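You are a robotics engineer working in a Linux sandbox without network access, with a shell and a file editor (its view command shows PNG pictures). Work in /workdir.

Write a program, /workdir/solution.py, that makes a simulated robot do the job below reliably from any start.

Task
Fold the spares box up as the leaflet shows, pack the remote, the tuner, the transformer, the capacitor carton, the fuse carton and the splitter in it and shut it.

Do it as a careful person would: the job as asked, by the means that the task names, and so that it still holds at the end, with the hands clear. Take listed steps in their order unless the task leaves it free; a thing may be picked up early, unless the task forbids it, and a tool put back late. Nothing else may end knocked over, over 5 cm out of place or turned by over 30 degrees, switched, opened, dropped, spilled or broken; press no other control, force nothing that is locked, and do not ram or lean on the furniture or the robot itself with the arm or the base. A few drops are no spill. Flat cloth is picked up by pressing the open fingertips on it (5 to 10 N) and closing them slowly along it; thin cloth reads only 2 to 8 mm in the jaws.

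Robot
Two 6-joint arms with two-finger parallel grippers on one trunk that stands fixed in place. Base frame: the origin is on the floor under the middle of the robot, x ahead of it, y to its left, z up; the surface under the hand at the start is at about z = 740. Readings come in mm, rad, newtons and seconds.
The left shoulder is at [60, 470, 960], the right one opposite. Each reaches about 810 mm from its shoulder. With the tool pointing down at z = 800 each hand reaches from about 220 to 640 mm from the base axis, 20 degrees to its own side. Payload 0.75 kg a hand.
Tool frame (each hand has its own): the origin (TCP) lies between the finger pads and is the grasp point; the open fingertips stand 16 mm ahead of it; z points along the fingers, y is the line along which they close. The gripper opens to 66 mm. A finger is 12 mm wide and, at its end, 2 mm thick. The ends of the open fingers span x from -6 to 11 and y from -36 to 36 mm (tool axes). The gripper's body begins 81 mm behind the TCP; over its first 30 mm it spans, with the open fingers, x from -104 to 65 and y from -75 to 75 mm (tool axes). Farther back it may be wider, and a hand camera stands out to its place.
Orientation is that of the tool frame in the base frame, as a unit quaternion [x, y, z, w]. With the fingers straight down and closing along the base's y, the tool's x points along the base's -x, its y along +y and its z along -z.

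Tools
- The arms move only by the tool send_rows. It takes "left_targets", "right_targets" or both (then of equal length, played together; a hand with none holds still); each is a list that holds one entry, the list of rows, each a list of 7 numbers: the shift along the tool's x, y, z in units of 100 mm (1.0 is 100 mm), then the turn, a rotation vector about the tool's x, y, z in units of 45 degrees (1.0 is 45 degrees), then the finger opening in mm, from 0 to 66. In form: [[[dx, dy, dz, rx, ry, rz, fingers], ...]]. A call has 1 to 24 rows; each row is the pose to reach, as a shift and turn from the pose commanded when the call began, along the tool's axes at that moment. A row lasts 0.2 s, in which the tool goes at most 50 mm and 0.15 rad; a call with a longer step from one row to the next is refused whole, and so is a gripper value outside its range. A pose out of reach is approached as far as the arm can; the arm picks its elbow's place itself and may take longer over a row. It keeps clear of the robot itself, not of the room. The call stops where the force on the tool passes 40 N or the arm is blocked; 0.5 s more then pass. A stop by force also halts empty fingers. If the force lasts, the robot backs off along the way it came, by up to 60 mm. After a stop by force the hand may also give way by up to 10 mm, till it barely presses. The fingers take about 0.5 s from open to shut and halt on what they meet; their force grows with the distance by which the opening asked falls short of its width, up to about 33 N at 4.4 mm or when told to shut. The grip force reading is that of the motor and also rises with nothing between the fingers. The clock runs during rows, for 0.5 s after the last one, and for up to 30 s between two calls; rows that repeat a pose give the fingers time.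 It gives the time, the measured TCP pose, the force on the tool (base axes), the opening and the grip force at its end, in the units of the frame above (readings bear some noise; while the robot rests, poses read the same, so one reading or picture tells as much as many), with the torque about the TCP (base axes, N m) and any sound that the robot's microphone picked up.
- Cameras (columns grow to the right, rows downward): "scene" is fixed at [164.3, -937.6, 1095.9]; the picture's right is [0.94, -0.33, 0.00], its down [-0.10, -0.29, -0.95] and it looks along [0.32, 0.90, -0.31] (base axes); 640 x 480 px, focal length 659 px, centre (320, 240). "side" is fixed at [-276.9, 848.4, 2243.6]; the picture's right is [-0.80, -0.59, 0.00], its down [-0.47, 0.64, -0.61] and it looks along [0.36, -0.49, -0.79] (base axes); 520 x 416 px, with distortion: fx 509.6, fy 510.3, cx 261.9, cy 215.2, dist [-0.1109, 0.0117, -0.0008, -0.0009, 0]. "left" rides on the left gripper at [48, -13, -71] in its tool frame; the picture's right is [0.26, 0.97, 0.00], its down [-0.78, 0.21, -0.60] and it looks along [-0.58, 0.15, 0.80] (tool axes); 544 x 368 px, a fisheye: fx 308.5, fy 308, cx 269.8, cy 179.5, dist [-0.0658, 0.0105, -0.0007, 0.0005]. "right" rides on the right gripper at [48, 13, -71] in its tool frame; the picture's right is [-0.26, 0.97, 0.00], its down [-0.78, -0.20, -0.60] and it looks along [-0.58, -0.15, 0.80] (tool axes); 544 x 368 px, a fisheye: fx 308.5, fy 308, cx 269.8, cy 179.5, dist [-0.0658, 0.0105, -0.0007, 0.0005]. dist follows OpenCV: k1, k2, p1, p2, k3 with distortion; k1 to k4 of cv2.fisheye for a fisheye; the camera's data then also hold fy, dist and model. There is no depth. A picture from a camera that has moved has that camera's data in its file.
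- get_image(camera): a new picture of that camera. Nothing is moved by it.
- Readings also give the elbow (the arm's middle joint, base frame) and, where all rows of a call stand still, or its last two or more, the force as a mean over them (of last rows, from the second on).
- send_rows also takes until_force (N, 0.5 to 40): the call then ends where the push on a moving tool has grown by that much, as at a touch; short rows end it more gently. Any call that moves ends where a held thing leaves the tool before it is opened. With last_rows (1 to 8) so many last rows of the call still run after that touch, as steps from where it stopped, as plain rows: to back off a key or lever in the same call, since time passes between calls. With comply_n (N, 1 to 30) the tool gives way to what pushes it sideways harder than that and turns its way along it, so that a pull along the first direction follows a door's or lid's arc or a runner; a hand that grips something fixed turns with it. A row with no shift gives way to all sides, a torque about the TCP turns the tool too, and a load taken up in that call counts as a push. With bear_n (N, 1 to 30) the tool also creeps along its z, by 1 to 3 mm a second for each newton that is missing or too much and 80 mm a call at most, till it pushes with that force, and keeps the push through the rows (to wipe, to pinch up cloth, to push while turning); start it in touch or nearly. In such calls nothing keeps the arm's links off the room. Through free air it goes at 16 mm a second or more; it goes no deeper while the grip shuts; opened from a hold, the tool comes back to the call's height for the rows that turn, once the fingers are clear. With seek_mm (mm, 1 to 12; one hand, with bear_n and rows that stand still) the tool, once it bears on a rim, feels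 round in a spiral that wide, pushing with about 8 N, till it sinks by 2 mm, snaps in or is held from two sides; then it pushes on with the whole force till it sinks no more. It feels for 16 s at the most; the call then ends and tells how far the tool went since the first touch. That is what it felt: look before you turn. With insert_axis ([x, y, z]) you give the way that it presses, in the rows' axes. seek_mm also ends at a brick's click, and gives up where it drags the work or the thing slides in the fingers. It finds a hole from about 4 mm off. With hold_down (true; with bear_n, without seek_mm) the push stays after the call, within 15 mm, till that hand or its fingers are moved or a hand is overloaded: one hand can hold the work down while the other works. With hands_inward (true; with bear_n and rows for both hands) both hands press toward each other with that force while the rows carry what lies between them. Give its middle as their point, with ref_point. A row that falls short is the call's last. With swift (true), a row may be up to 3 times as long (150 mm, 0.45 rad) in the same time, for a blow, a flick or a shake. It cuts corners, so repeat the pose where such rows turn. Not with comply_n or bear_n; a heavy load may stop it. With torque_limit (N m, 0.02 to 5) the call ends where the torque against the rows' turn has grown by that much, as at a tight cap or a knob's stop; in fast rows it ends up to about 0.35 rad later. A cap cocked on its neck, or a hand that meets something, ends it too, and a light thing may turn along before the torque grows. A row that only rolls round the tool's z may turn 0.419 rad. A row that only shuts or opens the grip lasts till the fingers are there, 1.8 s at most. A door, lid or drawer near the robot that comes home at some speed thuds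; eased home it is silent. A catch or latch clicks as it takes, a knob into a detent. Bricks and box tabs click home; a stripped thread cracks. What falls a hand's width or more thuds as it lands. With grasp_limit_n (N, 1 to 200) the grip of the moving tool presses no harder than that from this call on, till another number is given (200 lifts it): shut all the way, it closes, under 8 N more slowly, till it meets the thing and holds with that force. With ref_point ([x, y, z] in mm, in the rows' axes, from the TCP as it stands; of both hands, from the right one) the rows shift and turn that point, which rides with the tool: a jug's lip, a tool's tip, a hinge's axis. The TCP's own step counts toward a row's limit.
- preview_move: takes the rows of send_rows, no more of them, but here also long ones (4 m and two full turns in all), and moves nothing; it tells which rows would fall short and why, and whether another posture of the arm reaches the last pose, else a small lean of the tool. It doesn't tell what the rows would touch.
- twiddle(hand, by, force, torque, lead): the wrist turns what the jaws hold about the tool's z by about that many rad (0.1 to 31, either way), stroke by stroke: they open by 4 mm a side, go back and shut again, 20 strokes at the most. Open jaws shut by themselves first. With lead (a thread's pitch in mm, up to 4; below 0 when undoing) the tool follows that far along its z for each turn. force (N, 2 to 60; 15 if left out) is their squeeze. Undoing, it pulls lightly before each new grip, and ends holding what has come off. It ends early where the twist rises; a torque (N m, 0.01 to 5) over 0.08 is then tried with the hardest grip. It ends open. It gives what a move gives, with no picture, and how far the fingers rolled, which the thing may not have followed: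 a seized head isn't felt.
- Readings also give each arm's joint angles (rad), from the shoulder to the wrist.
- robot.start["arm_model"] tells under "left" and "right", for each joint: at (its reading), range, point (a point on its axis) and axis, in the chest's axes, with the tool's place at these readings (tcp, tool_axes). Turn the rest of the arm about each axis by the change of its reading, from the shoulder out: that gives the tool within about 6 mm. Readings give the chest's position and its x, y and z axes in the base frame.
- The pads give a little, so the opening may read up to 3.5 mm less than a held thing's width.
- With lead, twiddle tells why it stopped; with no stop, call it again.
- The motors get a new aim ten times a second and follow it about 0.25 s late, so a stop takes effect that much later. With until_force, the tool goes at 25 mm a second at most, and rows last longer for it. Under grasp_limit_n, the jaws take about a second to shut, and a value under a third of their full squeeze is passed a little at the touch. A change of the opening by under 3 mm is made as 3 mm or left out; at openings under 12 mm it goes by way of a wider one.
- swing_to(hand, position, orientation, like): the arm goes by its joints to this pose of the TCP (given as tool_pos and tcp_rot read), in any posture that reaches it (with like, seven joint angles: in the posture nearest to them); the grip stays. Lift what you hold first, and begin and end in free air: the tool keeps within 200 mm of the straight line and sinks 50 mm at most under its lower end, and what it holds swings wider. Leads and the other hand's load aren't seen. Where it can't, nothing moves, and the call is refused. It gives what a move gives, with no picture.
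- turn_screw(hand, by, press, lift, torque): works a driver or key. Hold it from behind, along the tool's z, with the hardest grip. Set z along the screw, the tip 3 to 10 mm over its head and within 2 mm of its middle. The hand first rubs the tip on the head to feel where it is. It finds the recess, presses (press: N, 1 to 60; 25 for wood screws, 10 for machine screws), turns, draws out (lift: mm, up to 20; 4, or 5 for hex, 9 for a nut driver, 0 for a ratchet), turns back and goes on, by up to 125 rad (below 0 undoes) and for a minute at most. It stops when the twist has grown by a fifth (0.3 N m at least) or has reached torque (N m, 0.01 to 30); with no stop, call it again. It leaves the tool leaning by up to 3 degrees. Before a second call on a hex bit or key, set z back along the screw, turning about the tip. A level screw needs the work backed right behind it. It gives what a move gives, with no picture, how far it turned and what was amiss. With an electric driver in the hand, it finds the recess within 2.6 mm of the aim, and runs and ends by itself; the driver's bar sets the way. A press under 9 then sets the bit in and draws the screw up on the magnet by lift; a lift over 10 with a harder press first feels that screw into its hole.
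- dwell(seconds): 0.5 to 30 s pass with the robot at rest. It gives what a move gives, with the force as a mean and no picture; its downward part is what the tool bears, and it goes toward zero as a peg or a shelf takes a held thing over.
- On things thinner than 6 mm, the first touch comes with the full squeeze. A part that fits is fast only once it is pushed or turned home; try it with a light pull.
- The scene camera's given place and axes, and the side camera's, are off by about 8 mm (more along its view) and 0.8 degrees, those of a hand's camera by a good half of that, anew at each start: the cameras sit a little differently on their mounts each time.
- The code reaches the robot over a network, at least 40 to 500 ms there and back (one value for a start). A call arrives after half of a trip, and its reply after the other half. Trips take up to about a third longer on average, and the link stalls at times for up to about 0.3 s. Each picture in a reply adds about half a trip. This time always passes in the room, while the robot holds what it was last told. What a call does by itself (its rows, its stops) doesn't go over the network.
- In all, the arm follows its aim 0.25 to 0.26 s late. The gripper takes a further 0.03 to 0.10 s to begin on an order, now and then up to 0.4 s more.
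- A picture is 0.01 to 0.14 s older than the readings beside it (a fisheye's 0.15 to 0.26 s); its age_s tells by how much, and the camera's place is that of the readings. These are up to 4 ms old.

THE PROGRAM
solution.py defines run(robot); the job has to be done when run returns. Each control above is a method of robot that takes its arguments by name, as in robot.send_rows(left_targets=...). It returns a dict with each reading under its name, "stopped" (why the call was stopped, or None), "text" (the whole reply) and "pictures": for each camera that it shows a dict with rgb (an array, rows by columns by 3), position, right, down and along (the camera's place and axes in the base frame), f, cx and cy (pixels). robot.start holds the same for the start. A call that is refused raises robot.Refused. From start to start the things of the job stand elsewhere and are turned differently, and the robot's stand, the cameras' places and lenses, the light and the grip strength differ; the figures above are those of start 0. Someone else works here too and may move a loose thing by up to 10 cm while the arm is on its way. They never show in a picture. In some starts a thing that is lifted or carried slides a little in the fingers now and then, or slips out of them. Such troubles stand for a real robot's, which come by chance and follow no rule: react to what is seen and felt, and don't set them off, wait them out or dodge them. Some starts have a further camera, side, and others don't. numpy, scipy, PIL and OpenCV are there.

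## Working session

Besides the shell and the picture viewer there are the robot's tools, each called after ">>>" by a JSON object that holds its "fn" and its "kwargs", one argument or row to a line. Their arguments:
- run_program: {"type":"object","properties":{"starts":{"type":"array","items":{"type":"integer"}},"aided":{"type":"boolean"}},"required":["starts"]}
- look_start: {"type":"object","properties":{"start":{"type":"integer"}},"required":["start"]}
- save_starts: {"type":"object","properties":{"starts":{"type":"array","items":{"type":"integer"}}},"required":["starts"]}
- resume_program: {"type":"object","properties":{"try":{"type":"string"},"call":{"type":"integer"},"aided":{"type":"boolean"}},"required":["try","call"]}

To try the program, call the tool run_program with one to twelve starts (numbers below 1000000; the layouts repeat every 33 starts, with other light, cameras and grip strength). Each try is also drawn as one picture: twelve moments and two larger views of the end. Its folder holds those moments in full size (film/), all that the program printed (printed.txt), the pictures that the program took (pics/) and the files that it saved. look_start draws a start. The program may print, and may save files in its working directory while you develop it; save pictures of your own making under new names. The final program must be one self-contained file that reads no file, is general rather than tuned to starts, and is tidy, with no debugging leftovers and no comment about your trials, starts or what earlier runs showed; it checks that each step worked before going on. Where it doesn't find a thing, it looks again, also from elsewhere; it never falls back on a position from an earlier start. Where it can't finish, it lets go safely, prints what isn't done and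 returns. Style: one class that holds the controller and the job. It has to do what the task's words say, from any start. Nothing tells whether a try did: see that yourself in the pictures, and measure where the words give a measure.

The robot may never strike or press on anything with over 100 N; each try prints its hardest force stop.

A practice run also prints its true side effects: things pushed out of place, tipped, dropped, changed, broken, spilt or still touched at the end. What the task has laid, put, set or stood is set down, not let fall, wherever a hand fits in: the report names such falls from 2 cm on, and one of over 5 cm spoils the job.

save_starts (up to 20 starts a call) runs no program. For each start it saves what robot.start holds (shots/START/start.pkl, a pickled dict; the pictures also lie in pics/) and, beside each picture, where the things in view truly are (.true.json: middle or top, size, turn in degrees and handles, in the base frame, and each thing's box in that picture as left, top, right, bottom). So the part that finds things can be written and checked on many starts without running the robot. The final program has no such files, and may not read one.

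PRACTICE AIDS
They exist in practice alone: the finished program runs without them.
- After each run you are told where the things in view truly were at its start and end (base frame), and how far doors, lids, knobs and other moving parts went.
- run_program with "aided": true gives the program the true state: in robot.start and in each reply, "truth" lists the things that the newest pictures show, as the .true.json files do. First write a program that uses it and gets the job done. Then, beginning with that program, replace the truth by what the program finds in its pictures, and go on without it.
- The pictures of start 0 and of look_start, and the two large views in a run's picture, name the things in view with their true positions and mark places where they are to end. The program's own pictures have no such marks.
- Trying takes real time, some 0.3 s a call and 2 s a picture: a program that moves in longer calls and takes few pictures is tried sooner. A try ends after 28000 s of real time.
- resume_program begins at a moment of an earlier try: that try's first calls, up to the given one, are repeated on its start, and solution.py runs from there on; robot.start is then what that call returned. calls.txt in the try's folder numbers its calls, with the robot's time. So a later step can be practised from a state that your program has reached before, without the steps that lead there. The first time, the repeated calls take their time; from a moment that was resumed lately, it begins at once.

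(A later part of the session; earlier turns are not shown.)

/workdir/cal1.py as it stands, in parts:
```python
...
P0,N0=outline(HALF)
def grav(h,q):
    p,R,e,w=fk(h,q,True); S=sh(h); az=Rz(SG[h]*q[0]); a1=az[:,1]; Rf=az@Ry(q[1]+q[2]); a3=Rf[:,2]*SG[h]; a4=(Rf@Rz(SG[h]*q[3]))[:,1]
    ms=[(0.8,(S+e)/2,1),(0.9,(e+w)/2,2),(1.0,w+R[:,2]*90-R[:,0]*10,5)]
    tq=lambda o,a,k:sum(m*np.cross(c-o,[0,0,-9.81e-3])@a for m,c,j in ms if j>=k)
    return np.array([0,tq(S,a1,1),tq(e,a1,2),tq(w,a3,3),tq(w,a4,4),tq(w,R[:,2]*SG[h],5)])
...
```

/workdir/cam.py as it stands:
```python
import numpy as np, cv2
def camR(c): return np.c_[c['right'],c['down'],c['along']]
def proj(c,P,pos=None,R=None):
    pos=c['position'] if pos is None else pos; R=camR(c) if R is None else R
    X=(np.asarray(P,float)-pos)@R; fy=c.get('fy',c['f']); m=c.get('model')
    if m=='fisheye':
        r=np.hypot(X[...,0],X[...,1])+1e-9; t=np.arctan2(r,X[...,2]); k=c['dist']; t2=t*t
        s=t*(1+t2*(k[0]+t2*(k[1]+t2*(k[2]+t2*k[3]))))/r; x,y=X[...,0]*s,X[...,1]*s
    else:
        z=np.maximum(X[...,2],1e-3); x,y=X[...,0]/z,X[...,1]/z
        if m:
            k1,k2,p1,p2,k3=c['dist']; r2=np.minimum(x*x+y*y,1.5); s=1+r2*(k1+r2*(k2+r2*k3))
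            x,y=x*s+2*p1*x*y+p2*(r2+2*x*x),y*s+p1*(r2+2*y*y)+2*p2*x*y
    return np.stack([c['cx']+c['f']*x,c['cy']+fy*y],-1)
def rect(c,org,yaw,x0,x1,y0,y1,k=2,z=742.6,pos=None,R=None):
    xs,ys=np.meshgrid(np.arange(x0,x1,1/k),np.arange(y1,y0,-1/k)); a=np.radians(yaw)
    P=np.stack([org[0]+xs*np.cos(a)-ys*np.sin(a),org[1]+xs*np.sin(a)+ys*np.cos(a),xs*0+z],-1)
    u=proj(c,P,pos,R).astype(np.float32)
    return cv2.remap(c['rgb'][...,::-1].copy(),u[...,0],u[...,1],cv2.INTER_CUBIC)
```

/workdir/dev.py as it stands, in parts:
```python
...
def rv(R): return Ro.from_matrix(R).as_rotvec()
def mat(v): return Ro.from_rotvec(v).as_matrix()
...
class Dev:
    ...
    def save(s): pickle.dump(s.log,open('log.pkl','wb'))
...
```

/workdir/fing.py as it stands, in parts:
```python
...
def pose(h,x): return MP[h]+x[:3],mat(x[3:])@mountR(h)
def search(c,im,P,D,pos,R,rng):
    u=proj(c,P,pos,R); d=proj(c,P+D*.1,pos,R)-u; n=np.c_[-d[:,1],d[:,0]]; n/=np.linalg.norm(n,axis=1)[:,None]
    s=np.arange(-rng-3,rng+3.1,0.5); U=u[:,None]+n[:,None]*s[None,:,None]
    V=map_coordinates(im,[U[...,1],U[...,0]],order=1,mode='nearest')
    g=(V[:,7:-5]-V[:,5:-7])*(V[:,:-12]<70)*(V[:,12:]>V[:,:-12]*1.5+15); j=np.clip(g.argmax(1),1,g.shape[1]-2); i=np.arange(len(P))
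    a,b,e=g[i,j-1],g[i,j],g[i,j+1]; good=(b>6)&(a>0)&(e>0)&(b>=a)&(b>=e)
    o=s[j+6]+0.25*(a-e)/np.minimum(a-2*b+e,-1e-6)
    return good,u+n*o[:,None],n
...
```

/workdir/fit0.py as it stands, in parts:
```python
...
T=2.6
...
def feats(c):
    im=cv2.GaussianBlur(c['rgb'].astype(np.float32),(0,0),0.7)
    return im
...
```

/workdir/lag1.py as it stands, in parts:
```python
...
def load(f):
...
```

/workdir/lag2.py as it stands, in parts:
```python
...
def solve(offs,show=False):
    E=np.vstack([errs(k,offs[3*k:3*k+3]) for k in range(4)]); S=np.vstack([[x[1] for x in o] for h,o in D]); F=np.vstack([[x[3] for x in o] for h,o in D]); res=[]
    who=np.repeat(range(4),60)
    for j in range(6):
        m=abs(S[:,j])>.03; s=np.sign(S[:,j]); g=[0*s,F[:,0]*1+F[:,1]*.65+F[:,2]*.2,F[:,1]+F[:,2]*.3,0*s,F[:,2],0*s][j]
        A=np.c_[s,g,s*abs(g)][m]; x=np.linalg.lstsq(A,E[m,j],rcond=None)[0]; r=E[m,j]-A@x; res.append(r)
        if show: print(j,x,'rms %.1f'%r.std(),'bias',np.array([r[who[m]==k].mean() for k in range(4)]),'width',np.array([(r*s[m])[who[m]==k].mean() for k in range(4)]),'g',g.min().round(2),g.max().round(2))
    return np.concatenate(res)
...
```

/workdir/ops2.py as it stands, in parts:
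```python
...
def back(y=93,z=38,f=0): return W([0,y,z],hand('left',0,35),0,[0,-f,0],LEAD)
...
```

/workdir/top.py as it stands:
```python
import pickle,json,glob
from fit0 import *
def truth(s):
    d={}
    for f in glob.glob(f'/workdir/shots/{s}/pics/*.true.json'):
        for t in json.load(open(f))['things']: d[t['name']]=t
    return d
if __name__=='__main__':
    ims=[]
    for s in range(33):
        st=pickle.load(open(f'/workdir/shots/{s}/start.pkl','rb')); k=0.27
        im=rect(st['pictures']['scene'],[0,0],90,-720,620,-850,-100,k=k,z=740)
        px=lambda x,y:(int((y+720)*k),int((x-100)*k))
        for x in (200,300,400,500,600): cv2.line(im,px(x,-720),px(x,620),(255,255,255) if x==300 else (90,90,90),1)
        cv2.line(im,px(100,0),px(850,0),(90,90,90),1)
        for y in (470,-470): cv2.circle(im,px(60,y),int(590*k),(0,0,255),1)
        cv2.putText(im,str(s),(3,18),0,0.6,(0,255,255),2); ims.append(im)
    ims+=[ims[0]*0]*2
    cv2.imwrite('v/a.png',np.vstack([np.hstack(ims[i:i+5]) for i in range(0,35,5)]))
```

```bash
cd /workdir && cat > cal2.py <<'E'
from cal1 import *
D=pickle.load(open('cal1.pkl','rb'))
GR=np.array([1,5,2.5,.4,.6,.1])
def model(h,z,q,dr,g,xm,o):
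    dq=z['off']+z['sag']*g/GR+z['bl']*np.tanh(g/GR/.05)+z['dir']*dr+z['gain']*(q-[.8,0,1.7,0,1.4,0])
    p,R=fk(h,q+dq); B=mat(z['base'][3:]); p=B@(p-sh(h))+sh(h)+z['base'][:3]; R=B@R
    p=p+R@z['tcp'][:3]; R=R@mat(z['tcp'][3:]); T=Rz(z['box'][2]); p=T@(p-o)+o+[*z['box'][:2],0]; R=T@R
    mp,mR=fing.pose(h,xm+z['mount']); return p+R@mp,R@mR
SIG=dict(off=[.04]*6,sag=[1e-9,.01,.01,.01,.01,.01],bl=[1e-9,.005,.005,.005,.005,.005],dir=[.004]*6,gain=[.01]*6,base=[5,5,5,.01,.01,.01],tcp=[5,5,5,.02,.02,.02],box=[.4,.4,.005],mount=[.3,.3,.5,.003,.003,.003])
def fit(s,h,use,idx=None,pn=(.5,.002)):
    d=D[s,h]; obs=[o for o in d['obs'] if o[6]>70 and o[5]<.45]; Gs=[grav(h,o[0]) for o in obs]
    Ls=[np.linalg.cholesky(np.linalg.inv(np.linalg.inv(o[4]+np.eye(6)*1e-6)+np.diag([pn[0]**2]*3+[pn[1]**2]*3))).T for o in obs]
    def un(x):
        z={k:np.zeros(len(v)) for k,v in SIG.items()}; i=0
        for k in use: n=len(SIG[k]); z[k]=x[i:i+n]*SIG[k]; i+=n
        return z
    def e(z,i): o=obs[i]; p,R=model(h,z,o[0],o[1],Gs[i],d['xm'],d['o']); return np.r_[o[2]-p,rv(o[3]@R.T)]
    idx=range(len(obs)) if idx is None else idx
    def res(x): z=un(x); return np.concatenate([x]+[Ls[i]@e(z,i) for i in idx])
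    r=least_squares(res,np.zeros(sum(len(SIG[k]) for k in use)),loss='soft_l1',f_scale=2,max_nfev=8); z=un(r.x)
    E=np.array([e(z,i) for i in range(len(obs))]); return z,r.cost,E,obs
if __name__=='__main__':
  for s in (0,9,20):
    for h in SG:
        for use in (['off'],['off','sag'],['off','bl'],['off','dir'],['off','gain'],['off','base'],['off','tcp'],['off','sag','bl','dir','gain','base','tcp']):
            z,c,E,obs=fit(s,h,use+['box','mount']); 
            print(s,h,use[1:],'cost %.0f'%c,'rms',E.std(0)[:3],np.degrees(E.std(0)[3:])*10,*[(z[k]*np.array([1 if x>.1 else 1e3 for x in SIG[k]])) for k in use[1:] if len(use)<4])
        print('   ',{k:(z[k]*np.array([1 if x>.1 else 1e3 for x in SIG[k]])).round(1).tolist() for k in use})
E
time python3 cal2.py
```

```text
0 left [] cost 321 rms [2.7 2.7 3.4] [2.8 3.2 3.2]
0 left ['sag'] cost 309 rms [2.8 2.7 3.3] [2.9 3.2 3.2] [-0.  -4.3  6.1 -0.7  0.3  2.1]
0 left ['bl'] cost 320 rms [2.8 2.7 3.4] [2.8 3.2 3.1] [-0.   0.2 -0.2  0.2  0.3  0.5]
0 left ['dir'] cost 311 rms [2.7 2.7 3.4] [2.8 3.3 3.1] [ 0.3  0.2 -0.4  0.3  0.8  1.4]
0 left ['gain'] cost 303 rms [2.7 2.6 3.2] [2.8 3.3 3. ] [ 4.2 -6.4 -0.9  2.3  0.9  1.1]
0 left ['base'] cost 269 rms [2.9 2.5 3. ] [2.9 3.5 3.1] [ 0.4 -3.5 -1.3  5.3 -8.4 -1.1]
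0 left ['tcp'] cost 307 rms [2.8 2.6 3.4] [2.9 3.2 3.2] [-1.5 -0.6 -1.3 -5.7  3.3  1.9]
0 left ['sag', 'bl', 'dir', 'gain', 'base', 'tcp'] cost 240 rms [3.  2.3 3. ] [2.9 3.4 2.9]
    {'off': [19.0, 2.7, 5.4, -54.6, 10.5, -5.7], 'sag': [0.0, 5.2, -6.6, 1.3, 0.7, -1.0], 'bl': [0.0, 0.0, 0.1, -0.4, -0.5, -0.2], 'dir': [0.2, 0.3, 0.4, 0.1, 0.2, 1.0], 'gain': [5.4, -8.4, -1.3, 2.5, -0.1, 1.5], 'base': [0.7, -4.3, -3.0, 4.8, -8.6, -1.2], 'tcp': [-0.9, -0.5, -2.7, -3.4, 2.0, 1.4]}
0 right [] cost 357 rms [3.3 3.1 2.8] [4.2 3.3 2.7]
0 right ['sag'] cost 333 rms [3.3 3.  2.9] [4.1 3.3 2.5] [ 0.  -4.1 -1.8 -4.1  3.6 -2.7]
0 right ['bl'] cost 349 rms [3.3 3.  2.9] [4.1 3.1 2.5] [-0.   0.3 -0.4 -1.7  1.3 -1.6]
0 right ['dir'] cost 347 rms [3.3 3.  2.9] [4.1 3.3 2.5] [-0.3 -0.5  0.9  0.2  0.2 -1.3]
0 right ['gain'] cost 320 rms [3.3 2.8 2.8] [4.1 3.5 2.5] [-5.4 -6.   1.5  3.7 -1.4 -1.5]
0 right ['base'] cost 234 rms [3.3 2.6 2.8] [4.  3.2 2.6] [ 5.9  3.3  0.8 -4.1 -3.7  0.8]
0 right ['tcp'] cost 326 rms [3.2 3.1 2.7] [4.  3.7 2.6] [-1.9 -1.   0.6  1.9  2.8  8.2]
0 right ['sag', 'bl', 'dir', 'gain', 'base', 'tcp'] cost 220 rms [3.2 2.6 2.8] [4.  3.2 2.4]
    {'off': [12.6, 4.8, -1.8, -46.2, 40.0, 31.3], 'sag': [0.0, 0.9, 0.1, 0.6, 0.5, 0.7], 'bl': [0.0, 0.1, -0.0, 0.2, -0.3, -1.3], 'dir': [-0.0, -0.2, 0.2, -0.2, 0.2, -0.4], 'gain': [-0.7, 0.3, 1.4, 0.5, -1.8, -0.0], 'base': [6.1, 2.4, 2.5, -4.9, -2.1, 0.8], 'tcp': [-0.3, 0.0, 1.3, 3.9, -1.2, 7.8]}
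9 left [] cost 146 rms [1.9 2.6 2.5] [2.1 3.5 1.7]
9 left ['sag'] cost 143 rms [1.9 2.6 2.5] [2.1 3.6 1.7] [-0.   0.1  1.   1.8 -0.5 -0.9]
9 left ['bl'] cost 142 rms [1.9 2.6 2.5] [2.1 3.5 1.7] [-0.  -0.   0.   1.3  0.  -0.6]
9 left ['dir'] cost 144 rms [1.9 2.6 2.5] [2.1 3.5 1.8] [ 0.2 -0.  -0.1  0.4 -0.1 -0.3]
9 left ['gain'] cost 141 rms [1.8 2.6 2.5] [2.1 3.5 1.7] [ 3.6  1.9  0.  -2.1  0.1  0.6]
9 left ['base'] cost 132 rms [1.8 2.6 2.5] [2.1 3.5 1.7] [-0.9  3.3 -0.9 -0.2 -2.4 -0.2]
9 left ['tcp'] cost 145 rms [1.9 2.6 2.5] [2.1 3.5 1.7] [-0.3  0.1 -0.6  2.7 -4.6 -5. ]
9 left ['sag', 'bl', 'dir', 'gain', 'base', 'tcp'] cost 124 rms [1.8 2.6 2.4] [2.1 3.4 1.7]
    {'off': [2.6, 7.1, -1.4, 14.7, -14.6, 20.9], 'sag': [0.0, -2.2, 0.4, 1.2, -0.3, 1.6], 'bl': [0.0, 0.1, -0.0, 0.6, 0.4, -1.2], 'dir': [0.2, -0.1, -0.2, 0.5, 0.0, -0.1], 'gain': [0.9, 3.0, 1.5, -0.4, 1.9, 0.1], 'base': [-0.8, 3.0, -0.8, -2.5, -5.9, -0.2], 'tcp': [-0.8, -0.0, -0.4, 3.1, -4.5, -5.1]}
9 right [] cost 401 rms [2.6 3.3 2.2] [3.  3.  2.7]
9 right ['sag'] cost 377 rms [2.9 3.2 2.1] [2.8 3.2 2.6] [ 0.  -9.4  7.8 -4.8  0.1 -2. ]
9 right ['bl'] cost 390 rms [2.7 3.2 2.3] [3.  2.8 2.7] [ 0.   0.3 -0.4 -2.4  1.2 -0.8]
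9 right ['dir'] cost 386 rms [2.7 3.2 2.2] [3.  3.  2.7] [-1.4 -0.6 -0.5 -0.2  0.1  0.2]
9 right ['gain'] cost 320 rms [2.8 2.7 2.1] [2.7 3.2 2.8] [-12.2 -13.5  -2.4   2.5  -2.5  -2. ]
9 right ['base'] cost 203 rms [2.6 2.6 1.9] [3.  3.  2.5] [ 8.4  7.2 -1.  -6.1 -0.2  0.3]
9 right ['tcp'] cost 364 rms [2.6 3.4 2.1] [3.2 3.3 2.6] [-3.1 -0.3  1.2 -1.  -1.4 10.4]
9 right ['sag', 'bl', 'dir', 'gain', 'base', 'tcp'] cost 259 rms [2.4 3.2 1.9] [3.2 3.1 2.5]
    {'off': [2.4, 14.7, -13.7, -45.1, 63.9, 38.5], 'sag': [0.0, -0.1, -1.0, -0.1, -0.6, 0.1], 'bl': [-0.0, 0.2, -0.2, 0.0, -0.2, -0.1], 'dir': [-0.8, -0.2, -0.1, 0.0, -0.3, -0.0], 'gain': [-3.2, -1.2, 0.8, 0.2, -2.0, -1.6], 'base': [3.3, 3.1, 1.4, -2.4, -1.6, 0.1], 'tcp': [-2.6, -0.5, 0.9, -1.6, -2.0, 9.6]}
20 left [] cost 234 rms [3.  3.1 2.4] [2.3 3.4 2. ]
20 left ['sag'] cost 234 rms [3.  3.1 2.4] [2.3 3.4 2. ] [-0.  -0.5  2.5 -0.4 -1.3 -1. ]
20 left ['bl'] cost 234 rms [3.  3.1 2.4] [2.3 3.4 2. ] [-0.   0.1 -0.1 -0.7 -0.2 -0. ]
20 left ['dir'] cost 232 rms [3.  3.1 2.4] [2.3 3.4 2. ] [ 0.   0.2  0.3 -0.5 -0.3  0.9]
20 left ['gain'] cost 221 rms [2.9 3.  2.4] [2.3 3.4 2.3] [ 7.2  6.9  6.1 -0.2  3.9  0.8]
20 left ['base'] cost 221 rms [3.1 3.  2.4] [2.3 3.4 2.1] [-0.3  0.4  1.4  5.3 -0.5  0.4]
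20 left ['tcp'] cost 219 rms [3.1 2.9 2.5] [2.4 3.4 2. ] [-0.7 -1.2 -3.1 -6.1 -2.1 -5. ]
20 left ['sag', 'bl', 'dir', 'gain', 'base', 'tcp'] cost 185 rms [2.9 2.7 2.5] [2.4 3.7 2.2]
    {'off': [-6.5, -9.3, -21.3, 22.8, 23.1, 22.0], 'sag': [-0.0, 4.1, 7.8, -0.9, -6.5, -0.9], 'bl': [-0.0, -0.1, -0.3, -1.4, 0.5, -0.9], 'dir': [-0.5, 0.0, 0.1, -0.7, -0.7, 0.6], 'gain': [6.7, 4.5, 9.8, 0.8, 4.7, 1.7], 'base': [0.1, -0.7, -0.3, 8.9, 1.7, 0.4], 'tcp': [-0.3, -1.1, -3.0, -5.5, -3.5, -5.3]}
20 right [] cost 336 rms [3.8 3.4 4.7] [4.6 4.8 3.8]
20 right ['sag'] cost 313 rms [3.8 3.4 4.6] [4.5 4.4 3.9] [-0.   4.3  3.2  3.3 -6.   1.1]
20 right ['bl'] cost 333 rms [3.8 3.4 4.7] [4.5 4.6 3.8] [ 0.  -0.3  0.2  0.6 -1.3 -0.4]
20 right ['dir'] cost 333 rms [3.8 3.4 4.7] [4.6 4.7 3.8] [-0.1  0.7  0.1 -0.2  0.5  0.9]
20 right ['gain'] cost 316 rms [3.9 3.4 4.5] [4.7 4.6 3.9] [-0.3 -0.3 -5.9 -2.9 -2.3  0.7]
20 right ['base'] cost 261 rms [3.7 3.4 4.3] [4.3 4.5 3.7] [ 0.2 -4.1 -1.9  7.9 10.8 -1.3]
20 right ['tcp'] cost 329 rms [4.  3.5 4.8] [4.8 4.9 3.9] [ 0.8  1.3  0.8 -5.9 -6.5 -8.4]
20 right ['sag', 'bl', 'dir', 'gain', 'base', 'tcp'] cost 236 rms [3.8 3.3 4.3] [4.5 4.2 3.8]
    {'off': [-22.2, -19.2, 10.2, 81.4, -19.7, -35.9], 'sag': [0.0, -0.0, 1.9, -0.2, -1.1, 1.0], 'bl': [0.0, -0.3, 0.2, -0.6, 0.5, -0.6], 'dir': [-0.3, 0.4, 0.4, -0.2, 0.0, 0.2], 'gain': [-0.5, -0.1, -4.5, -1.7, -0.5, 0.7], 'base': [0.9, -3.1, -1.8, 8.2, 7.8, -1.4], 'tcp': [0.1, 1.0, -0.1, -4.2, -3.2, -9.0]}
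real	1m39.632s
user	1m43.177s
sys	0m0.105s
```

```bash
cd /workdir && cat > cal3.py <<'E'
from cal1 import *
import os
D=pickle.load(open('cal1.pkl','rb'))
def chain(h,q):
    s=SG[h]; S=sh(h); R0=Rz(s*q[0]); e=S+R0@Ry(q[1]+A1)@[0,0,L1]; R2=R0@Ry(q[1]+q[2]); w=e+R2[:,2]*L2; R3=R2@Rz(s*q[3]); R=R3@Ry(q[4])@Rz(s*q[5])
    return w+R[:,2]*L3,R,np.array([[0,0,s],R0[:,1],R0[:,1],s*R2[:,2],R3[:,1],s*R[:,2]]),np.array([S,S,e,w,w,w])
def sk(v): return np.array([[0,-v[2],v[1]],[v[2],0,-v[0]],[-v[1],v[0],0]])
if not os.path.exists('cal3.pkl'):
    E={}
    for s in (0,9,20):
        L=pickle.load(open(f'runs/044_start{s}/log.pkl','rb')); t=[t for t in L[0][2]['truth'] if t['name']=='spares box'][0]
        o=np.r_[t['centre'][:2],740]; Rb=Rz(np.radians(t['yaw'])); Pw=P0@Rb.T+o; Nw=N0@Rb.T
        for h in SG:
            C=[r['pictures'][h] for nm,kw,r in L if nm=='get_image' and h in r['pictures']]; E[s,h]=[]
            for c,ob in zip(C,D[s,h]['obs']):
                if ob[6]<70 or ob[5]>.45: continue
                Q,u,n=search(c,feats(c),Pw,Nw,ob[2],ob[3],2.5); i=np.array([np.argmin(((Pw-x)[:,:2]**2).sum(1)) for x in Q])
                E[s,h].append(dict(c={k:v for k,v in c.items() if k!='rgb'},Q=Q,u=u,n=n,i=i,N=Nw[i],q=ob[0],dir=ob[1],g=grav(h,ob[0])))
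    pickle.dump(E,open('cal3.pkl','wb'))
E=pickle.load(open('cal3.pkl','rb'))
GR=np.array([1,5,2.5,.4,.6,.1]); M=len(P0)//2
SIG=dict(off=[.04]*6,base=[5,5,5,.01,.01,.01],mount=[.3,.3,.5,.003,.003,.003],sag=[1e-9,.01,.01,.01,.01,.01],bl=[1e-9]+[.005]*5,dir=[.004]*6,gain=[.01]*6,tcp=[5,5,5,.02,.02,.02],lens=[.01,.01,2,2,.01],bias=[.3],link=[3,3],box=[.4,.4,.005],s1=[.01]*6,c1=[.01]*6)
def pose(s,h,z,ob):
    q,g=ob['q'],ob['g']/GR; F=dict(off=np.ones(6),sag=g,bl=np.tanh(g/.05),dir=ob['dir'],gain=q-[.8,0,1.7,0,1.4,0],s1=np.sin(q),c1=np.cos(q))
    p,R,A,O=chain(h,q+sum(z[k]*F[k] for k in F)); lk=np.array([O[2]-O[1],O[3]-O[2]])/300; p=p+z['link']@lk
    B=mat(z['base'][3:]); p=B@(p-sh(h))+sh(h)+z['base'][:3]; R=B@R; p=p+R@z['tcp'][:3]; R=R@mat(z['tcp'][3:])
    o=D[s,h]['o']; T=Rz(z['box'][2]); p=T@(p-o)+o+[*z['box'][:2],0]; R=T@R
    mp,mR=fing.pose(h,D[s,h]['xm']+z['mount']); c=p+R@mp; Jq=np.r_[np.cross(A,c-O).T,A.T]; I=np.eye(3); Z=I*0
    J={k:Jq*F[k] for k in F}; J['base']=np.block([[I,-sk(c-sh(h))],[Z,I]]); J['tcp']=np.block([[R,-sk(c-p)@R],[Z,R]]); J['mount']=np.block([[R,Z],[Z,R]])
    J['link']=np.r_[lk.T,np.zeros((3,2))]; J['box']=np.c_[np.eye(6)[:,:2],np.r_[np.cross([0,0,1],c-o),0,0,1]]
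    return c,R@mR,J,p,R,Jq
def bundle(s,h,use,dP=None,idx=None,pn=(.3,.001),sp=.35,its=4):
    z={k:np.zeros(len(v)) for k,v in SIG.items()}; z['off']=D[s,h]['v'].copy(); sg=np.concatenate([SIG[k] for k in use]); obs=E[s,h] if idx is None else [E[s,h][i] for i in idx]
    K=np.zeros((len(obs),6)); ks=np.array([pn[0]]*3+[pn[1]]*3); dP=np.zeros(M) if dP is None else dP
    for it in range(its):
        x=np.concatenate([z[k] for k in use])/sg; H=np.eye(len(x)); b=x.copy(); back=[]; R_=[]; cost=x@x+(K**2).sum()
        for ob,k in zip(obs,K):
            p,R,J,*_=pose(s,h,z,ob); p=p+k[:3]*ks[:3]; R=mat(k[3:]*ks[3:])@R; Q=ob['Q']+ob['N']*dP[ob['i']%M,None]
            def f(Q,l=z['lens']):
                c=dict(ob['c']); c['f']*=1+l[0]; c['fy']*=1+l[0]+.1*l[1]; c['cx']+=l[2]; c['cy']+=l[3]; c['dist']=np.array(c['dist'])+[l[4],0,0,0]
                return ((proj(c,Q,p,R)-ob['u'])*ob['n']).sum(1)+z['bias']
            r=f(Q); g=np.stack([(f(Q+e*.01)-r)*100 for e in np.eye(3)],1); Jc=-np.c_[g,np.cross(Q-p,g)]
            A=np.hstack([Jc@J[u] if u in J else np.ones((len(r),1)) if u=='bias' else np.stack([(f(Q,z['lens']+e*1e-4)-r)*1e4 for e in np.eye(5)],1) for u in use])*sg; B=Jc*ks
            w=1/(1+(r/(.6 if it>1 else 5))**2)/sp**2; Hb=np.linalg.inv(B.T@(B*w[:,None])+np.eye(6)); AB=A.T@(B*w[:,None]); bb=B.T@(w*r)+k
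            H+=A.T@(A*w[:,None])-AB@Hb@AB.T; b+=A.T@(w*r)-AB@Hb@bb; back.append((Hb,AB,bb)); R_.append((ob['i'],r,(g*ob['N']).sum(1))); cost+=(np.log1p((r/.6)**2)).sum()*(.6/sp)**2
        d=np.linalg.solve(H,b); x=(x-d)*sg; i=0
        for u in use: z[u]=x[i:i+len(z[u])]; i+=len(z[u])
        K-=[Hb@(bb-AB.T@d) for Hb,AB,bb in back]
    return z,cost,K,R_
show=lambda z,use:{k:(z[k]*np.array([1 if x>.1 else 1e3 for x in SIG[k]])).round(1).tolist() for k in use}
if __name__=='__main__':
    base=['off','base','mount','box']; dP=np.zeros(M)
    for it in range(3):
        RR=[bundle(s,h,base+['bias'],dP) for s,h in E]; i,r,g=map(np.concatenate,zip(*sum([x[3] for x in RR],[])))
        print([int(x[1]) for x in RR],np.median(abs(r)),[x[0]['bias'].round(2)[0] for x in RR])
        dP-=[np.median((r/g)[i%M==k]) if (i%M==k).sum()>10 else 0 for k in range(M)]
    print(np.c_[P0[:M,:2],dP].round(1).tolist()); np.save('dP.npy',dP)
    for ex in ([],['bias'],['lens'],['sag'],['bl'],['dir'],['gain'],['tcp'],['link'],['s1','c1']):
        RR=[bundle(s,h,base+ex,dP) for s,h in E]; print(ex,[int(x[1]) for x in RR],'K',np.array([np.sqrt((x[2]**2).mean()) for x in RR])*10)
        if ex in([],['lens']): [print('    ',show(x[0],ex or base)) for x in RR]
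E
time python3 cal3.py
```

```text
[8547, 11186, 8668, 12219, 4757, 9375] 0.29524789388753037 [np.float64(-0.63), np.float64(-1.31), np.float64(-0.7), np.float64(-1.15), np.float64(-0.97), np.float64(-1.3)]
[2489, 3269, 2551, 3364, 1588, 2886] 0.1278888554934039 [np.float64(-0.85), np.float64(-1.18), np.float64(-0.84), np.float64(-1.05), np.float64(-0.87), np.float64(-1.03)]
[1935, 2391, 2261, 2702, 1393, 2212] 0.11163949145679741 [np.float64(-0.95), np.float64(-1.12), np.float64(-0.92), np.float64(-0.99), np.float64(-0.87), np.float64(-0.99)]
[[4.0, -190.5, 0.5], [9.0, -190.5, 0.5], [14.0, -190.5, 0.5], [19.0, -190.5, 0.5], [24.0, -190.5, 0.5], [29.0, -190.5, 0.5], [34.0, -190.5, 0.5], [39.0, -190.5, 0.5], [44.0, -190.5, 0.7], [54.0, -193.5, 0.4], [58.4, -193.5, 0.5], [62.8, -193.5, 0.5], [67.2, -193.5, 0.5], [71.6, -193.5, 0.5], [76.0, -193.5, 0.5], [86.0, -190.5, 0.7], [90.6, -190.5, 0.6], [95.2, -190.5, 0.6], [99.8, -190.5, 0.7], [104.4, -190.5, 0.6], [109.0, -190.5, 0.5], [113.1, -186.5, -1.4], [113.2, -181.4, -1.1], [113.3, -176.4, -0.9], [113.4, -171.3, -0.7], [113.6, -166.2, -0.5], [113.7, -161.1, -0.3], [113.8, -156.1, -0.2], [113.9, -151.0, -0.1], [118.0, -147.0, -7.5], [122.9, -147.0, 0.1], [127.7, -147.0, 0.1], [132.6, -147.0, 0.1], [137.4, -147.0, 0.2], [142.3, -147.0, 0.2], [147.1, -147.0, 0.1], [152.0, -147.0, -0.2], [157.6, -143.3, -2.6], [159.4, -139.4, -2.5], [161.1, -135.6, -2.3], [162.9, -131.7, -2.2], [164.5, -124.0, -1.6], [164.5, -119.0, -1.5], [164.5, -114.0, -1.5], [164.5, -109.1, -1.5], [164.5, -104.1, -1.6], [164.5, -99.1, -1.7], [164.5, -94.1, -1.7], [164.5, -89.1, -1.0], [164.5, -84.2, 0.1], [164.5, -79.2, 0.2], [164.5, -74.2, 0.3], [164.5, -69.2, 0.3], [164.5, -64.2, 0.3], [164.5, -59.3, 0.3], [164.5, -54.3, 0.3], [164.5, -49.3, 0.3], [164.5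, -44.3, 0.3], [164.5, -39.3, 0.4], [164.5, -34.4, 0.4], [164.5, -29.4, 0.3], [164.5, -24.4, 0.3], [164.5, -19.4, 0.3], [164.5, -14.4, 0.3], [164.5, -9.5, 0.3], [164.5, -4.5, 0.3], [164.5, 0.5, 0.3], [164.5, 5.5, 0.3], [164.5, 10.4, 0.3], [164.5, 15.4, 0.3], [164.5, 20.4, 0.3], [164.5, 25.4, 0.3], [164.5, 30.4, 0.3], [164.5, 35.3, 0.3], [164.5, 40.3, 0.3], [164.5, 45.3, 0.3], [164.5, 50.3, 0.4], [164.5, 55.3, 0.3], [164.5, 60.2, 0.3], [164.5, 65.2, 0.3], [164.5, 70.2, 0.3], [164.5, 75.2, 0.3], [164.5, 80.2, 0.3], [164.5, 85.1, 0.1], [164.5, 90.1, -1.4], [164.5, 95.1, -1.6], [164.5, 100.1, -1.6], [164.5, 105.1, -1.5], [164.5, 110.0, -1.5], [164.5, 115.0, -1.5], [164.5, 120.0, -1.5], [162.8, 127.6, -1.6], [160.2, 133.0, -1.7], [157.7, 138.4, -1.8], [152.0, 142.0, 1.8], [147.4, 142.0, 2.0], [142.9, 142.0, 2.0], [138.3, 142.0, 2.0], [133.7, 142.0, 2.1], [129.1, 142.0, 2.0], [124.6, 142.0, 1.9], [120.0, 142.0, 0.0], [119.4, 144.2, 0.0], [123.0, 146.5, -1.2], [126.6, 148.8, -1.6], [132.5, 154.1, -1.7], [136.0, 158.5, -1.3], [139.5, 162.9, -1.4], [143.5, 169.7, -1.3], [145.3, 173.8, -0.6], [147.0, 178.0, -0.2], [148.7, 182.2, 0.2], [150.5, 186.3, 0.5], [152.0, 194.0, 0.5], [152.0, 198.9, 0.5], [152.0, 203.8, 0.5], [152.0, 208.7, 0.5], [152.0, 213.6, 0.6], [152.0, 218.5, 0.6], [152.0, 223.4, 0.6], [152.0, 228.3, 0.6], [152.0, 233.2, 0.6], [152.0, 238.1, 0.6], [152.0, 243.0, 0.6], [152.0, 247.9, 0.6], [152.0, 252.8, 0.6], [152.0, 257.7, 0.6], [152.0, 262.6, 0.6], [152.0, 267.5, 0.6], [152.0, 272.4, 0.6], [152.0, 277.3, 0.7], [152.0, 282.2, 0.7], [152.0, 287.1, 0.6], [152.0, 292.0, -0.7], [148.2, 297.4, -5.0], [143.5, 299.1, -4.8], [138.7, 300.9, -4.7], [133.9, 302.6, -4.6], [129.1, 304.4, -4.5], [124.3, 306.1, -4.5], [119.5, 307.9, -4.4], [114.8, 309.6, -3.1], [110.0, 314.9, -1.9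], [108.7, 319.6, -2.7], [107.4, 324.4, -2.8], [106.1, 329.1, -2.9], [104.9, 333.9, -3.0], [103.6, 338.6, -3.1], [102.3, 343.4, -3.2], [101.0, 348.1, -3.3], [96.0, 352.0, -0.5], [91.2, 352.0, 0.4], [86.3, 352.0, 0.5], [81.5, 352.0, 0.5], [76.6, 352.0, 0.5], [71.8, 352.0, 0.4], [66.9, 352.0, 0.4], [62.1, 352.0, 0.4], [57.3, 352.0, 0.4], [52.4, 352.0, 0.4], [47.6, 352.0, 0.3], [42.7, 352.0, 0.4], [37.9, 352.0, 0.4], [33.1, 352.0, 0.3], [28.2, 352.0, 0.4], [23.4, 352.0, 0.3], [18.5, 352.0, 0.3], [13.7, 352.0, 0.4], [8.8, 352.0, 0.4], [4.0, 352.0, 0.3]]
[] [3648, 3969, 3770, 3936, 1979, 2762] K [12.1 14.1 11.4 12.7 11.6 13.3]
     {'off': [18.1, 2.8, -3.5, -53.6, 8.1, -8.6], 'base': [0.9, -2.3, -1.1, 6.0, -3.8, -1.1], 'mount': [-1.1, 0.0, -0.6, -2.1, 1.3, 1.3], 'box': [0.0, -0.0, 0.0]}
     {'off': [12.7, 2.3, 1.0, -46.9, 41.9, 43.2], 'base': [6.9, 3.0, 0.9, -5.0, -1.8, 0.8], 'mount': [-0.7, 0.6, 0.1, 4.3, 0.1, -2.4], 'box': [0.0, 0.0, 2.1]}
     {'off': [2.4, -8.4, 3.2, 14.9, -14.5, 25.1], 'base': [-0.4, 3.8, -3.2, 0.5, -0.4, -0.1], 'mount': [-0.4, 0.2, -0.1, 3.1, -4.7, -1.5], 'box': [-0.0, 0.0, -1.5]}
     {'off': [4.0, -4.6, 2.5, -46.5, 66.7, 53.7], 'base': [9.1, 7.5, -0.7, -4.1, 1.7, 0.2], 'mount': [-0.5, 0.6, -0.6, 0.6, -5.4, -1.9], 'box': [0.1, 0.0, 1.1]}
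     {'off': [-5.7, -0.6, -6.0, 22.8, 17.5, 27.4], 'base': [2.2, 1.1, 0.7, 2.0, 3.8, 0.4], 'mount': [-0.5, -0.4, -0.7, -4.5, -2.9, 2.7], 'box': [0.0, 0.0, -1.6]}
     {'off': [-25.2, -12.5, 0.7, 81.3, -16.5, -44.2], 'base': [-3.1, -2.9, -0.7, 6.5, 9.6, -1.6], 'mount': [-0.8, 0.1, 0.8, -3.3, -0.7, -2.4], 'box': [-0.0, -0.0, -0.5]}
['bias'] [1855, 2135, 2247, 2514, 1371, 2024] K [ 9.7 12.2 10.8 13.1 10.2 14.5]
['lens'] [3528, 3740, 3674, 3713, 1934, 2720] K [11.9 14.4 11.7 13.1 11.7 13.3]
     {'lens': [0.1, -32.8, 0.4, -0.8, 0.0]}
     {'lens': [-5.9, -8.3, 0.8, -0.8, 0.8]}
     {'lens': [1.9, -23.3, 1.1, -0.2, -0.8]}
     {'lens': [-3.6, 4.1, 1.0, -0.5, -1.8]}
     {'lens': [-1.0, -19.6, 0.3, -0.6, -0.5]}
     {'lens': [-1.3, -13.1, 0.4, 0.6, -0.3]}
['sag'] [3641, 3968, 3747, 3905, 1967, 2653] K [12.  14.1 11.1 12.3 11.3 11.8]
['bl'] [3645, 3968, 3753, 3930, 1972, 2759] K [12.  14.  11.2 12.6 11.5 13.3]
['dir'] [3631, 3962, 3762, 3911, 1961, 2744] K [11.8 13.9 11.3 12.4 11.3 13.2]
['gain'] [3626, 3950, 3748, 3899, 1930, 2605] K [11.8 13.8 11.1 12.2 10.9 11.2]
['tcp'] [3628, 4045, 3769, 4018, 1968, 2775] K [12.  14.1 11.3 12.7 11.6 13.4]
['link'] [3639, 3950, 3768, 3931, 1911, 2647] K [11.9 13.8 11.4 12.7 10.7 11.7]
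['s1', 'c1'] [3618, 3917, 3737, 3879, 1920, 2603] K [11.7 13.4 10.9 11.9 10.8 11.1]
real	0m16.155s
user	0m14.489s
sys	0m0.751s
```

```bash
cd /workdir
cat lay.py | head -30; python3 - <<'E'
from top import *
names=set()
for s in range(33):
    T=truth(s); names|=set(T)
    b=T['spares box']; print(s,b['centre'][:2],b['yaw'],[(k,t['centre'],t['size'],t.get('yaw'),t.get('tilt')) for k,t in T.items() if 'leaf' in k],[T[k]['centre'][:2] if k in T else None for k in ('valve carton','reflector screen')])
print(sorted(n for n in names if not n.startswith('spares')))
E
```

```text
from top import *
ims=[]
for s in range(33):
    st=pickle.load(open(f'shots/{s}/start.pkl','rb')); k=0.25; t=truth(s)
    im=rect(st['pictures']['scene'],[0,0],90,-720,620,-850,-100,k=k,z=740)
    px=lambda P:np.int32(np.c_[(P[:,1]+720)*k,(P[:,0]-100)*k]*8)
    b=t['spares box']; H=np.array(HALF+[(-x,y) for x,y in HALF[::-1]]); R=Rz(np.radians(b['yaw']))[:2,:2]
    cv2.polylines(im,[px(H@R.T+b['centre'][:2])],True,(0,0,255),1,cv2.LINE_AA,3)
    for n,v in t.items():
        if 'size' in v and not n.startswith('spares'):
            C=np.array([[1,1],[1,-1],[-1,-1],[-1,1]])*np.array(v['size'][:2])/2@Rz(np.radians(v['yaw']))[:2,:2].T+v['centre'][:2]
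            cv2.polylines(im,[px(C)],True,(0,255,255) if 'refl' not in n else (255,0,255),1,cv2.LINE_AA,3)
    for x in (200,400,600): cv2.line(im,(0,int((x-100)*k)),(8,int((x-100)*k)),(255,255,255),1)
    cv2.line(im,(int(720*k),0),(int(720*k),8),(255,255,255),1)
    cv2.putText(im,'%d (%d,%d) %d'%(s,*b['centre'][:2],b['yaw']),(3,14),0,0.45,(255,255,255),1); ims.append(im)
ims+=[ims[0]*0]*2
cv2.imwrite('v/a.png',np.vstack([np.hstack(ims[i:i+5]) for i in range(0,35,5)]))
0 [394.0, -49.0] -6.0 [] [None, [470.0, -563.0]]
1 [347.0, -124.0] -4.0 [] [None, None]
2 [384.0, -214.0] -7.0 [] [None, None]
3 [388.0, -42.0] 36.0 [] [None, [420.0, -513.0]]
4 [410.0, -39.0] 10.0 [] [None, [470.0, -563.0]]
5 [403.0, -47.0] 8.0 [] [None, None]
6 [352.0, -82.0] 8.0 [] [None, None]
7 [361.0, -53.0] 8.0 [] [None, None]
8 [316.0, -151.0] 16.0 [] [None, [370.0, -613.0]]
9 [493.0, 5.0] -5.0 [] [None, None]
10 [420.0, -34.0] 8.0 [] [None, None]
11 [457.0, -110.0] -4.0 [] [None, None]
12 [359.0, -201.0] -18.0 [] [None, None]
13 [366.0, -91.0] 24.0 [] [None, None]
14 [352.0, -218.0] 10.0 [] [None, None]
15 [321.0, -183.0] -18.0 [] [None, [370.0, -613.0]]
16 [424.0, -94.0] 31.0 [] [None, None]
17 [340.0, -135.0] 10.0 [] [None, None]
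18 [353.0, -72.0] -10.0 [] [None, [370.0, -563.0]]
19 [416.0, -154.0] 10.0 [] [None, None]
20 [392.0, -119.0] -3.0 [] [None, None]
21 [360.0, -127.0] -19.0 [] [None, None]
22 [393.0, -31.0] -2.0 [] [None, None]
23 [359.0, -33.0] 15.0 [] [None, None]
24 [386.0, -174.0] 18.0 [] [None, None]
25 [408.0, -158.0] -1.0 [] [None, None]
26 [296.0, -77.0] -5.0 [] [None, [370.0, -613.0]]
27 [378.0, -19.0] 18.0 [] [None, None]
28 [333.0, -90.0] 24.0 [] [None, None]
29 [407.0, -203.0] 18.0 [] [None, None]
30 [364.0, -224.0] 6.0 [] [None, None]
31 [357.0, -119.0] -17.0 [] [None, [370.0, -613.0]]
32 [403.0, -108.0] -3.0 [] [None, [470.0, -613.0]]
['capacitor carton', 'fuse carton', 'reflector screen', 'remote', 'splitter', 'transformer', 'tuner']
```

```bash
cd /workdir && python3 - <<'E'
import pickle,numpy as np,cv2
L=pickle.load(open('runs/044_start9/log.pkl','rb'))
C=[c for nm,kw,r in L if nm=='get_image' for k,c in r['pictures'].items()]
a=C[3]['rgb'][...,::-1]; b=C[75]['rgb'][...,::-1]
cv2.imwrite('v/m.png',np.hstack([cv2.resize(a[20:130,130:330],None,fx=4,fy=4,interpolation=cv2.INTER_CUBIC),cv2.resize(b[110:220,130:330],None,fx=4,fy=4,interpolation=cv2.INTER_CUBIC)]))
E
```

```text
(no output)
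```

View /workdir/v/m.png

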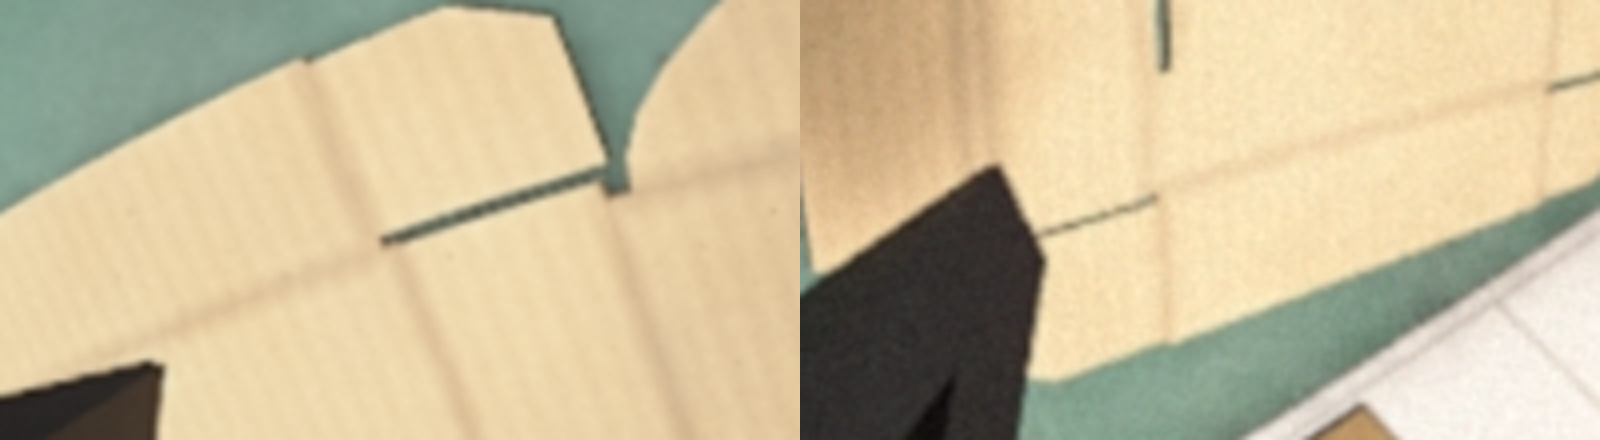

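```bash
cd /workdir && cat > cal4.py <<'E'
from cal3 import *
for k in E:
    for ob in E[k]: ob['Q'][:,2]=742.6
base=['off','base','mount','box']; dP=np.load('dP.npy')
for it in range(5):
    RR=[bundle(s,h,base+['bias'],dP) for s,h in E]; i,r,g=map(np.concatenate,zip(*sum([x[3] for x in RR],[])))
    print([int(x[1]) for x in RR],np.median(abs(r)).round(3),np.array([x[0]['bias'][0] for x in RR])*100)
    dP-=[np.median((r/g)[i%M==k]) if (i%M==k).sum()>10 else 0 for k in range(M)]
np.save('dP4.npy',dP)
for ex in ([],['bias'],['bias','lens'],['bias','sag'],['bias','bl'],['bias','dir'],['bias','gain'],['bias','tcp'],['bias','link']):
    RR=[bundle(s,h,base+ex,dP) for s,h in E]; print(ex,[int(x[1]) for x in RR],'K',np.array([np.sqrt((x[2]**2).mean()) for x in RR])*10)
    if ex in(['bias'],['bias','sag']): [print('    ',show(x[0],ex[1:] or base)) for x in RR]
# mean rectified picture
acc=0;wt=0
for s in (0,9,20):
    L=pickle.load(open(f'runs/044_start{s}/log.pkl','rb')); t=[t for t in L[0][2]['truth'] if t['name']=='spares box'][0]
    for h in SG:
        z,_,K,_=bundle(s,h,base+['bias'],dP); C=[r['pictures'][h] for nm,kw,r in L if nm=='get_image' and h in r['pictures']]
        for ob,k in zip(E[s,h],K):
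            c=[c for c in C if np.allclose(c['q'][h],ob['q'])][0]; p,R,*_=pose(s,h,z,ob); p=p+k[:3]*.3; R=mat(k[3:]*.001)@R
            im=rect(c,D[s,h]['o'],t['yaw'],-175,175,-205,365,k=3,pos=p,R=R).astype(np.float32)
            xs,ys=np.meshgrid(np.arange(-175,175,1/3),np.arange(365,-205,-1/3)); pc=Rz(-np.radians(t['yaw']))@(p-D[s,h]['o'])
            w=(pc[2]/((xs-pc[0])**2+(ys-pc[1])**2+pc[2]**2)*300)**6*cv2.erode(np.uint8(cv2.dilate(im[...,1],np.ones((15,15)))>90),np.ones((25,25)))
            acc=acc+im*w[...,None]; wt=wt+w
im=acc/(wt[...,None]+1e-9); im=(im[:,525:]+im[:,1:526][:,::-1])/2; cv2.imwrite('v/mean.png',im)
Pn=P0[:M,:2]+N0[:M,:2]*dP[:,None]; print(Pn.round(1)[19:44].tolist(),Pn.round(1)[[50,60,86,88,92]].tolist(),Pn.round(1)[92:115].tolist(),Pn.round(1)[130:153].tolist(),Pn[[3,12,160]])
E
time python3 cal4.py; python3 -c "
import cv2,numpy as np
i=cv2.imread('/workdir/v/mean.png');cv2.imwrite('/workdir/v/m.png',np.hstack([i[:570],i[570:1140],i[1140:]]))"
```

```text
[1788, 2218, 1943, 2496, 1234, 1868] 0.108 [-50.5 -71.8 -44.7 -56.4 -51.1 -62.4]
[1667, 1943, 1872, 2270, 1192, 1708] 0.103 [-52.1 -67.8 -48.5 -52.9 -48.9 -62.8]
[1613, 1802, 1818, 2149, 1174, 1620] 0.101 [-51.2 -62.6 -48.4 -48.7 -46.4 -59.8]
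[1572, 1714, 1772, 2067, 1158, 1556] 0.099 [-48.9 -57.5 -46.8 -44.6 -43.8 -55.8]
[1540, 1652, 1728, 2007, 1143, 1506] 0.098 [-45.6 -52.6 -44.  -40.5 -40.6 -51.4]
[] [2007, 2153, 2096, 2270, 1295, 1738] K [ 9.1 10.   8.9 10.2  8.5 10.5]
['bias'] [1511, 1607, 1689, 1961, 1129, 1467] K [ 8.3  8.9  9.2 10.7  8.5 10.6]
     {'off': [18.2, -2.2, -0.6, -53.5, 8.3, -9.3], 'base': [1.9, -2.7, -1.5, 6.5, -0.9, -1.1], 'mount': [-1.7, 0.2, 0.2, -1.9, 2.4, 0.7], 'box': [0.0, -0.0, -0.4]}
     {'off': [12.6, -2.6, 3.2, -47.2, 42.8, 42.5], 'base': [7.2, 4.4, -0.6, -6.4, -0.9, 0.8], 'mount': [-1.2, 0.3, 0.2, 4.1, 1.1, -2.0], 'box': [0.0, 0.0, 1.8]}
     {'off': [1.5, -10.8, 4.4, 14.7, -14.9, 24.4], 'base': [0.9, 3.3, -1.0, 1.2, 5.7, -0.1], 'mount': [-1.5, 0.4, 0.8, 2.8, -3.1, -1.3], 'box': [0.0, 0.0, -1.9]}
     {'off': [3.6, -10.5, 6.1, -46.4, 67.0, 51.7], 'base': [10.1, 9.1, -0.8, -5.8, 5.2, 0.2], 'mount': [-1.0, 0.2, -0.2, 0.6, -4.6, -0.5], 'box': [0.1, 0.1, 0.9]}
     {'off': [-5.6, -6.8, -1.2, 23.1, 17.1, 27.0], 'base': [3.3, 0.5, -0.5, 2.3, 5.9, 0.4], 'mount': [-1.1, -0.1, 0.0, -3.9, -2.1, 2.5], 'box': [0.0, 0.0, -2.0]}
     {'off': [-26.2, -13.5, -0.7, 81.6, -15.0, -45.8], 'base': [-4.2, -1.5, -1.4, 4.0, 10.0, -1.6], 'mount': [-1.3, -0.1, 0.5, -3.5, 0.2, -1.8], 'box': [-0.0, -0.0, -1.4]}
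['bias', 'lens'] [1406, 1574, 1513, 1924, 1083, 1414] K [ 7.6  8.6  8.2 10.4  8.  10.3]
['bias', 'sag'] [1505, 1599, 1679, 1939, 1125, 1401] K [ 8.1  8.8  8.9 10.4  8.4  9.2]
     {'sag': [0.0, 0.4, 0.8, 0.2, 0.1, 1.2]}
     {'sag': [0.0, -0.4, 2.1, -0.4, 0.3, 0.9]}
     {'sag': [0.0, -0.0, 2.2, 0.5, -1.0, 1.0]}
     {'sag': [0.0, -0.5, 3.2, 1.2, -0.6, 0.9]}
     {'sag': [0.0, -0.2, 0.6, 0.7, -0.5, 0.5]}
     {'sag': [0.0, 2.2, 5.2, 0.8, -1.7, 0.2]}
['bias', 'bl'] [1507, 1603, 1684, 1956, 1123, 1467] K [ 8.2  8.8  9.  10.7  8.3 10.6]
['bias', 'dir'] [1506, 1598, 1671, 1914, 1118, 1456] K [ 8.2  8.7  8.9 10.1  8.2 10.4]
['bias', 'gain'] [1494, 1588, 1659, 1888, 1117, 1341] K [8.  8.6 8.8 9.8 8.2 8.4]
['bias', 'tcp'] [1473, 1598, 1659, 2056, 1110, 1446] K [ 8.2  8.9  9.1 10.8  8.4 10.6]
['bias', 'link'] [1494, 1584, 1623, 1875, 1114, 1351] K [8.  8.5 8.3 9.7 8.1 8.4]
[[104.4, -191.5], [109.0, -191.4], [111.5, -186.5], [111.9, -181.4], [112.2, -176.3], [112.6, -171.3], [112.9, -166.2], [113.1, -161.1], [113.4, -156.1], [113.6, -151.0], [118.0, -140.0], [122.9, -147.4], [127.7, -147.5], [132.6, -147.4], [137.4, -147.5], [142.3, -147.5], [147.1, -147.4], [152.0, -147.2], [155.3, -142.3], [157.1, -138.5], [159.1, -134.6], [160.9, -130.8], [162.8, -124.0], [162.8, -119.0], [162.9, -114.0]] [[164.6, -79.2], [164.7, -29.4], [162.8, 100.1], [162.8, 110.0], [158.7, 132.3]] [[158.7, 132.3], [156.1, 137.6], [152.0, 144.3], [147.4, 144.5], [142.9, 144.5], [138.3, 144.5], [133.7, 144.5], [129.1, 144.5], [124.6, 144.4], [120.0, 142.0], [119.4, 144.2], [121.8, 148.3], [125.4, 150.7], [130.8, 155.5], [134.6, 159.6], [138.1, 164.0], [142.0, 170.3], [144.4, 174.2], [146.5, 178.2], [148.5, 182.2], [150.5, 186.3], [152.3, 194.0], [152.3, 198.9]] [[152.4, 277.3], [152.4, 282.2], [152.3, 287.1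], [151.0, 292.0], [146.6, 293.0], [141.9, 294.8], [137.2, 296.8], [132.4, 298.6], [127.7, 300.4], [122.9, 302.1], [118.1, 304.0], [113.8, 307.0], [107.9, 314.3], [105.9, 318.9], [104.5, 323.6], [103.1, 328.3], [101.7, 333.0], [100.4, 337.8], [98.9, 342.5], [97.5, 347.2], [96.0, 351.7], [91.2, 352.6], [86.3, 352.7]] [[  19.  -191.4]
 [  67.2 -194.4]
 [  47.6  352.6]][ WARN:0@104.137] global loadsave.cpp:1063 imwrite_ Unsupported depth image for selected encoder is fallbacked to CV_8U.

real	1m44.584s
user	1m33.308s
sys	0m15.073s
```

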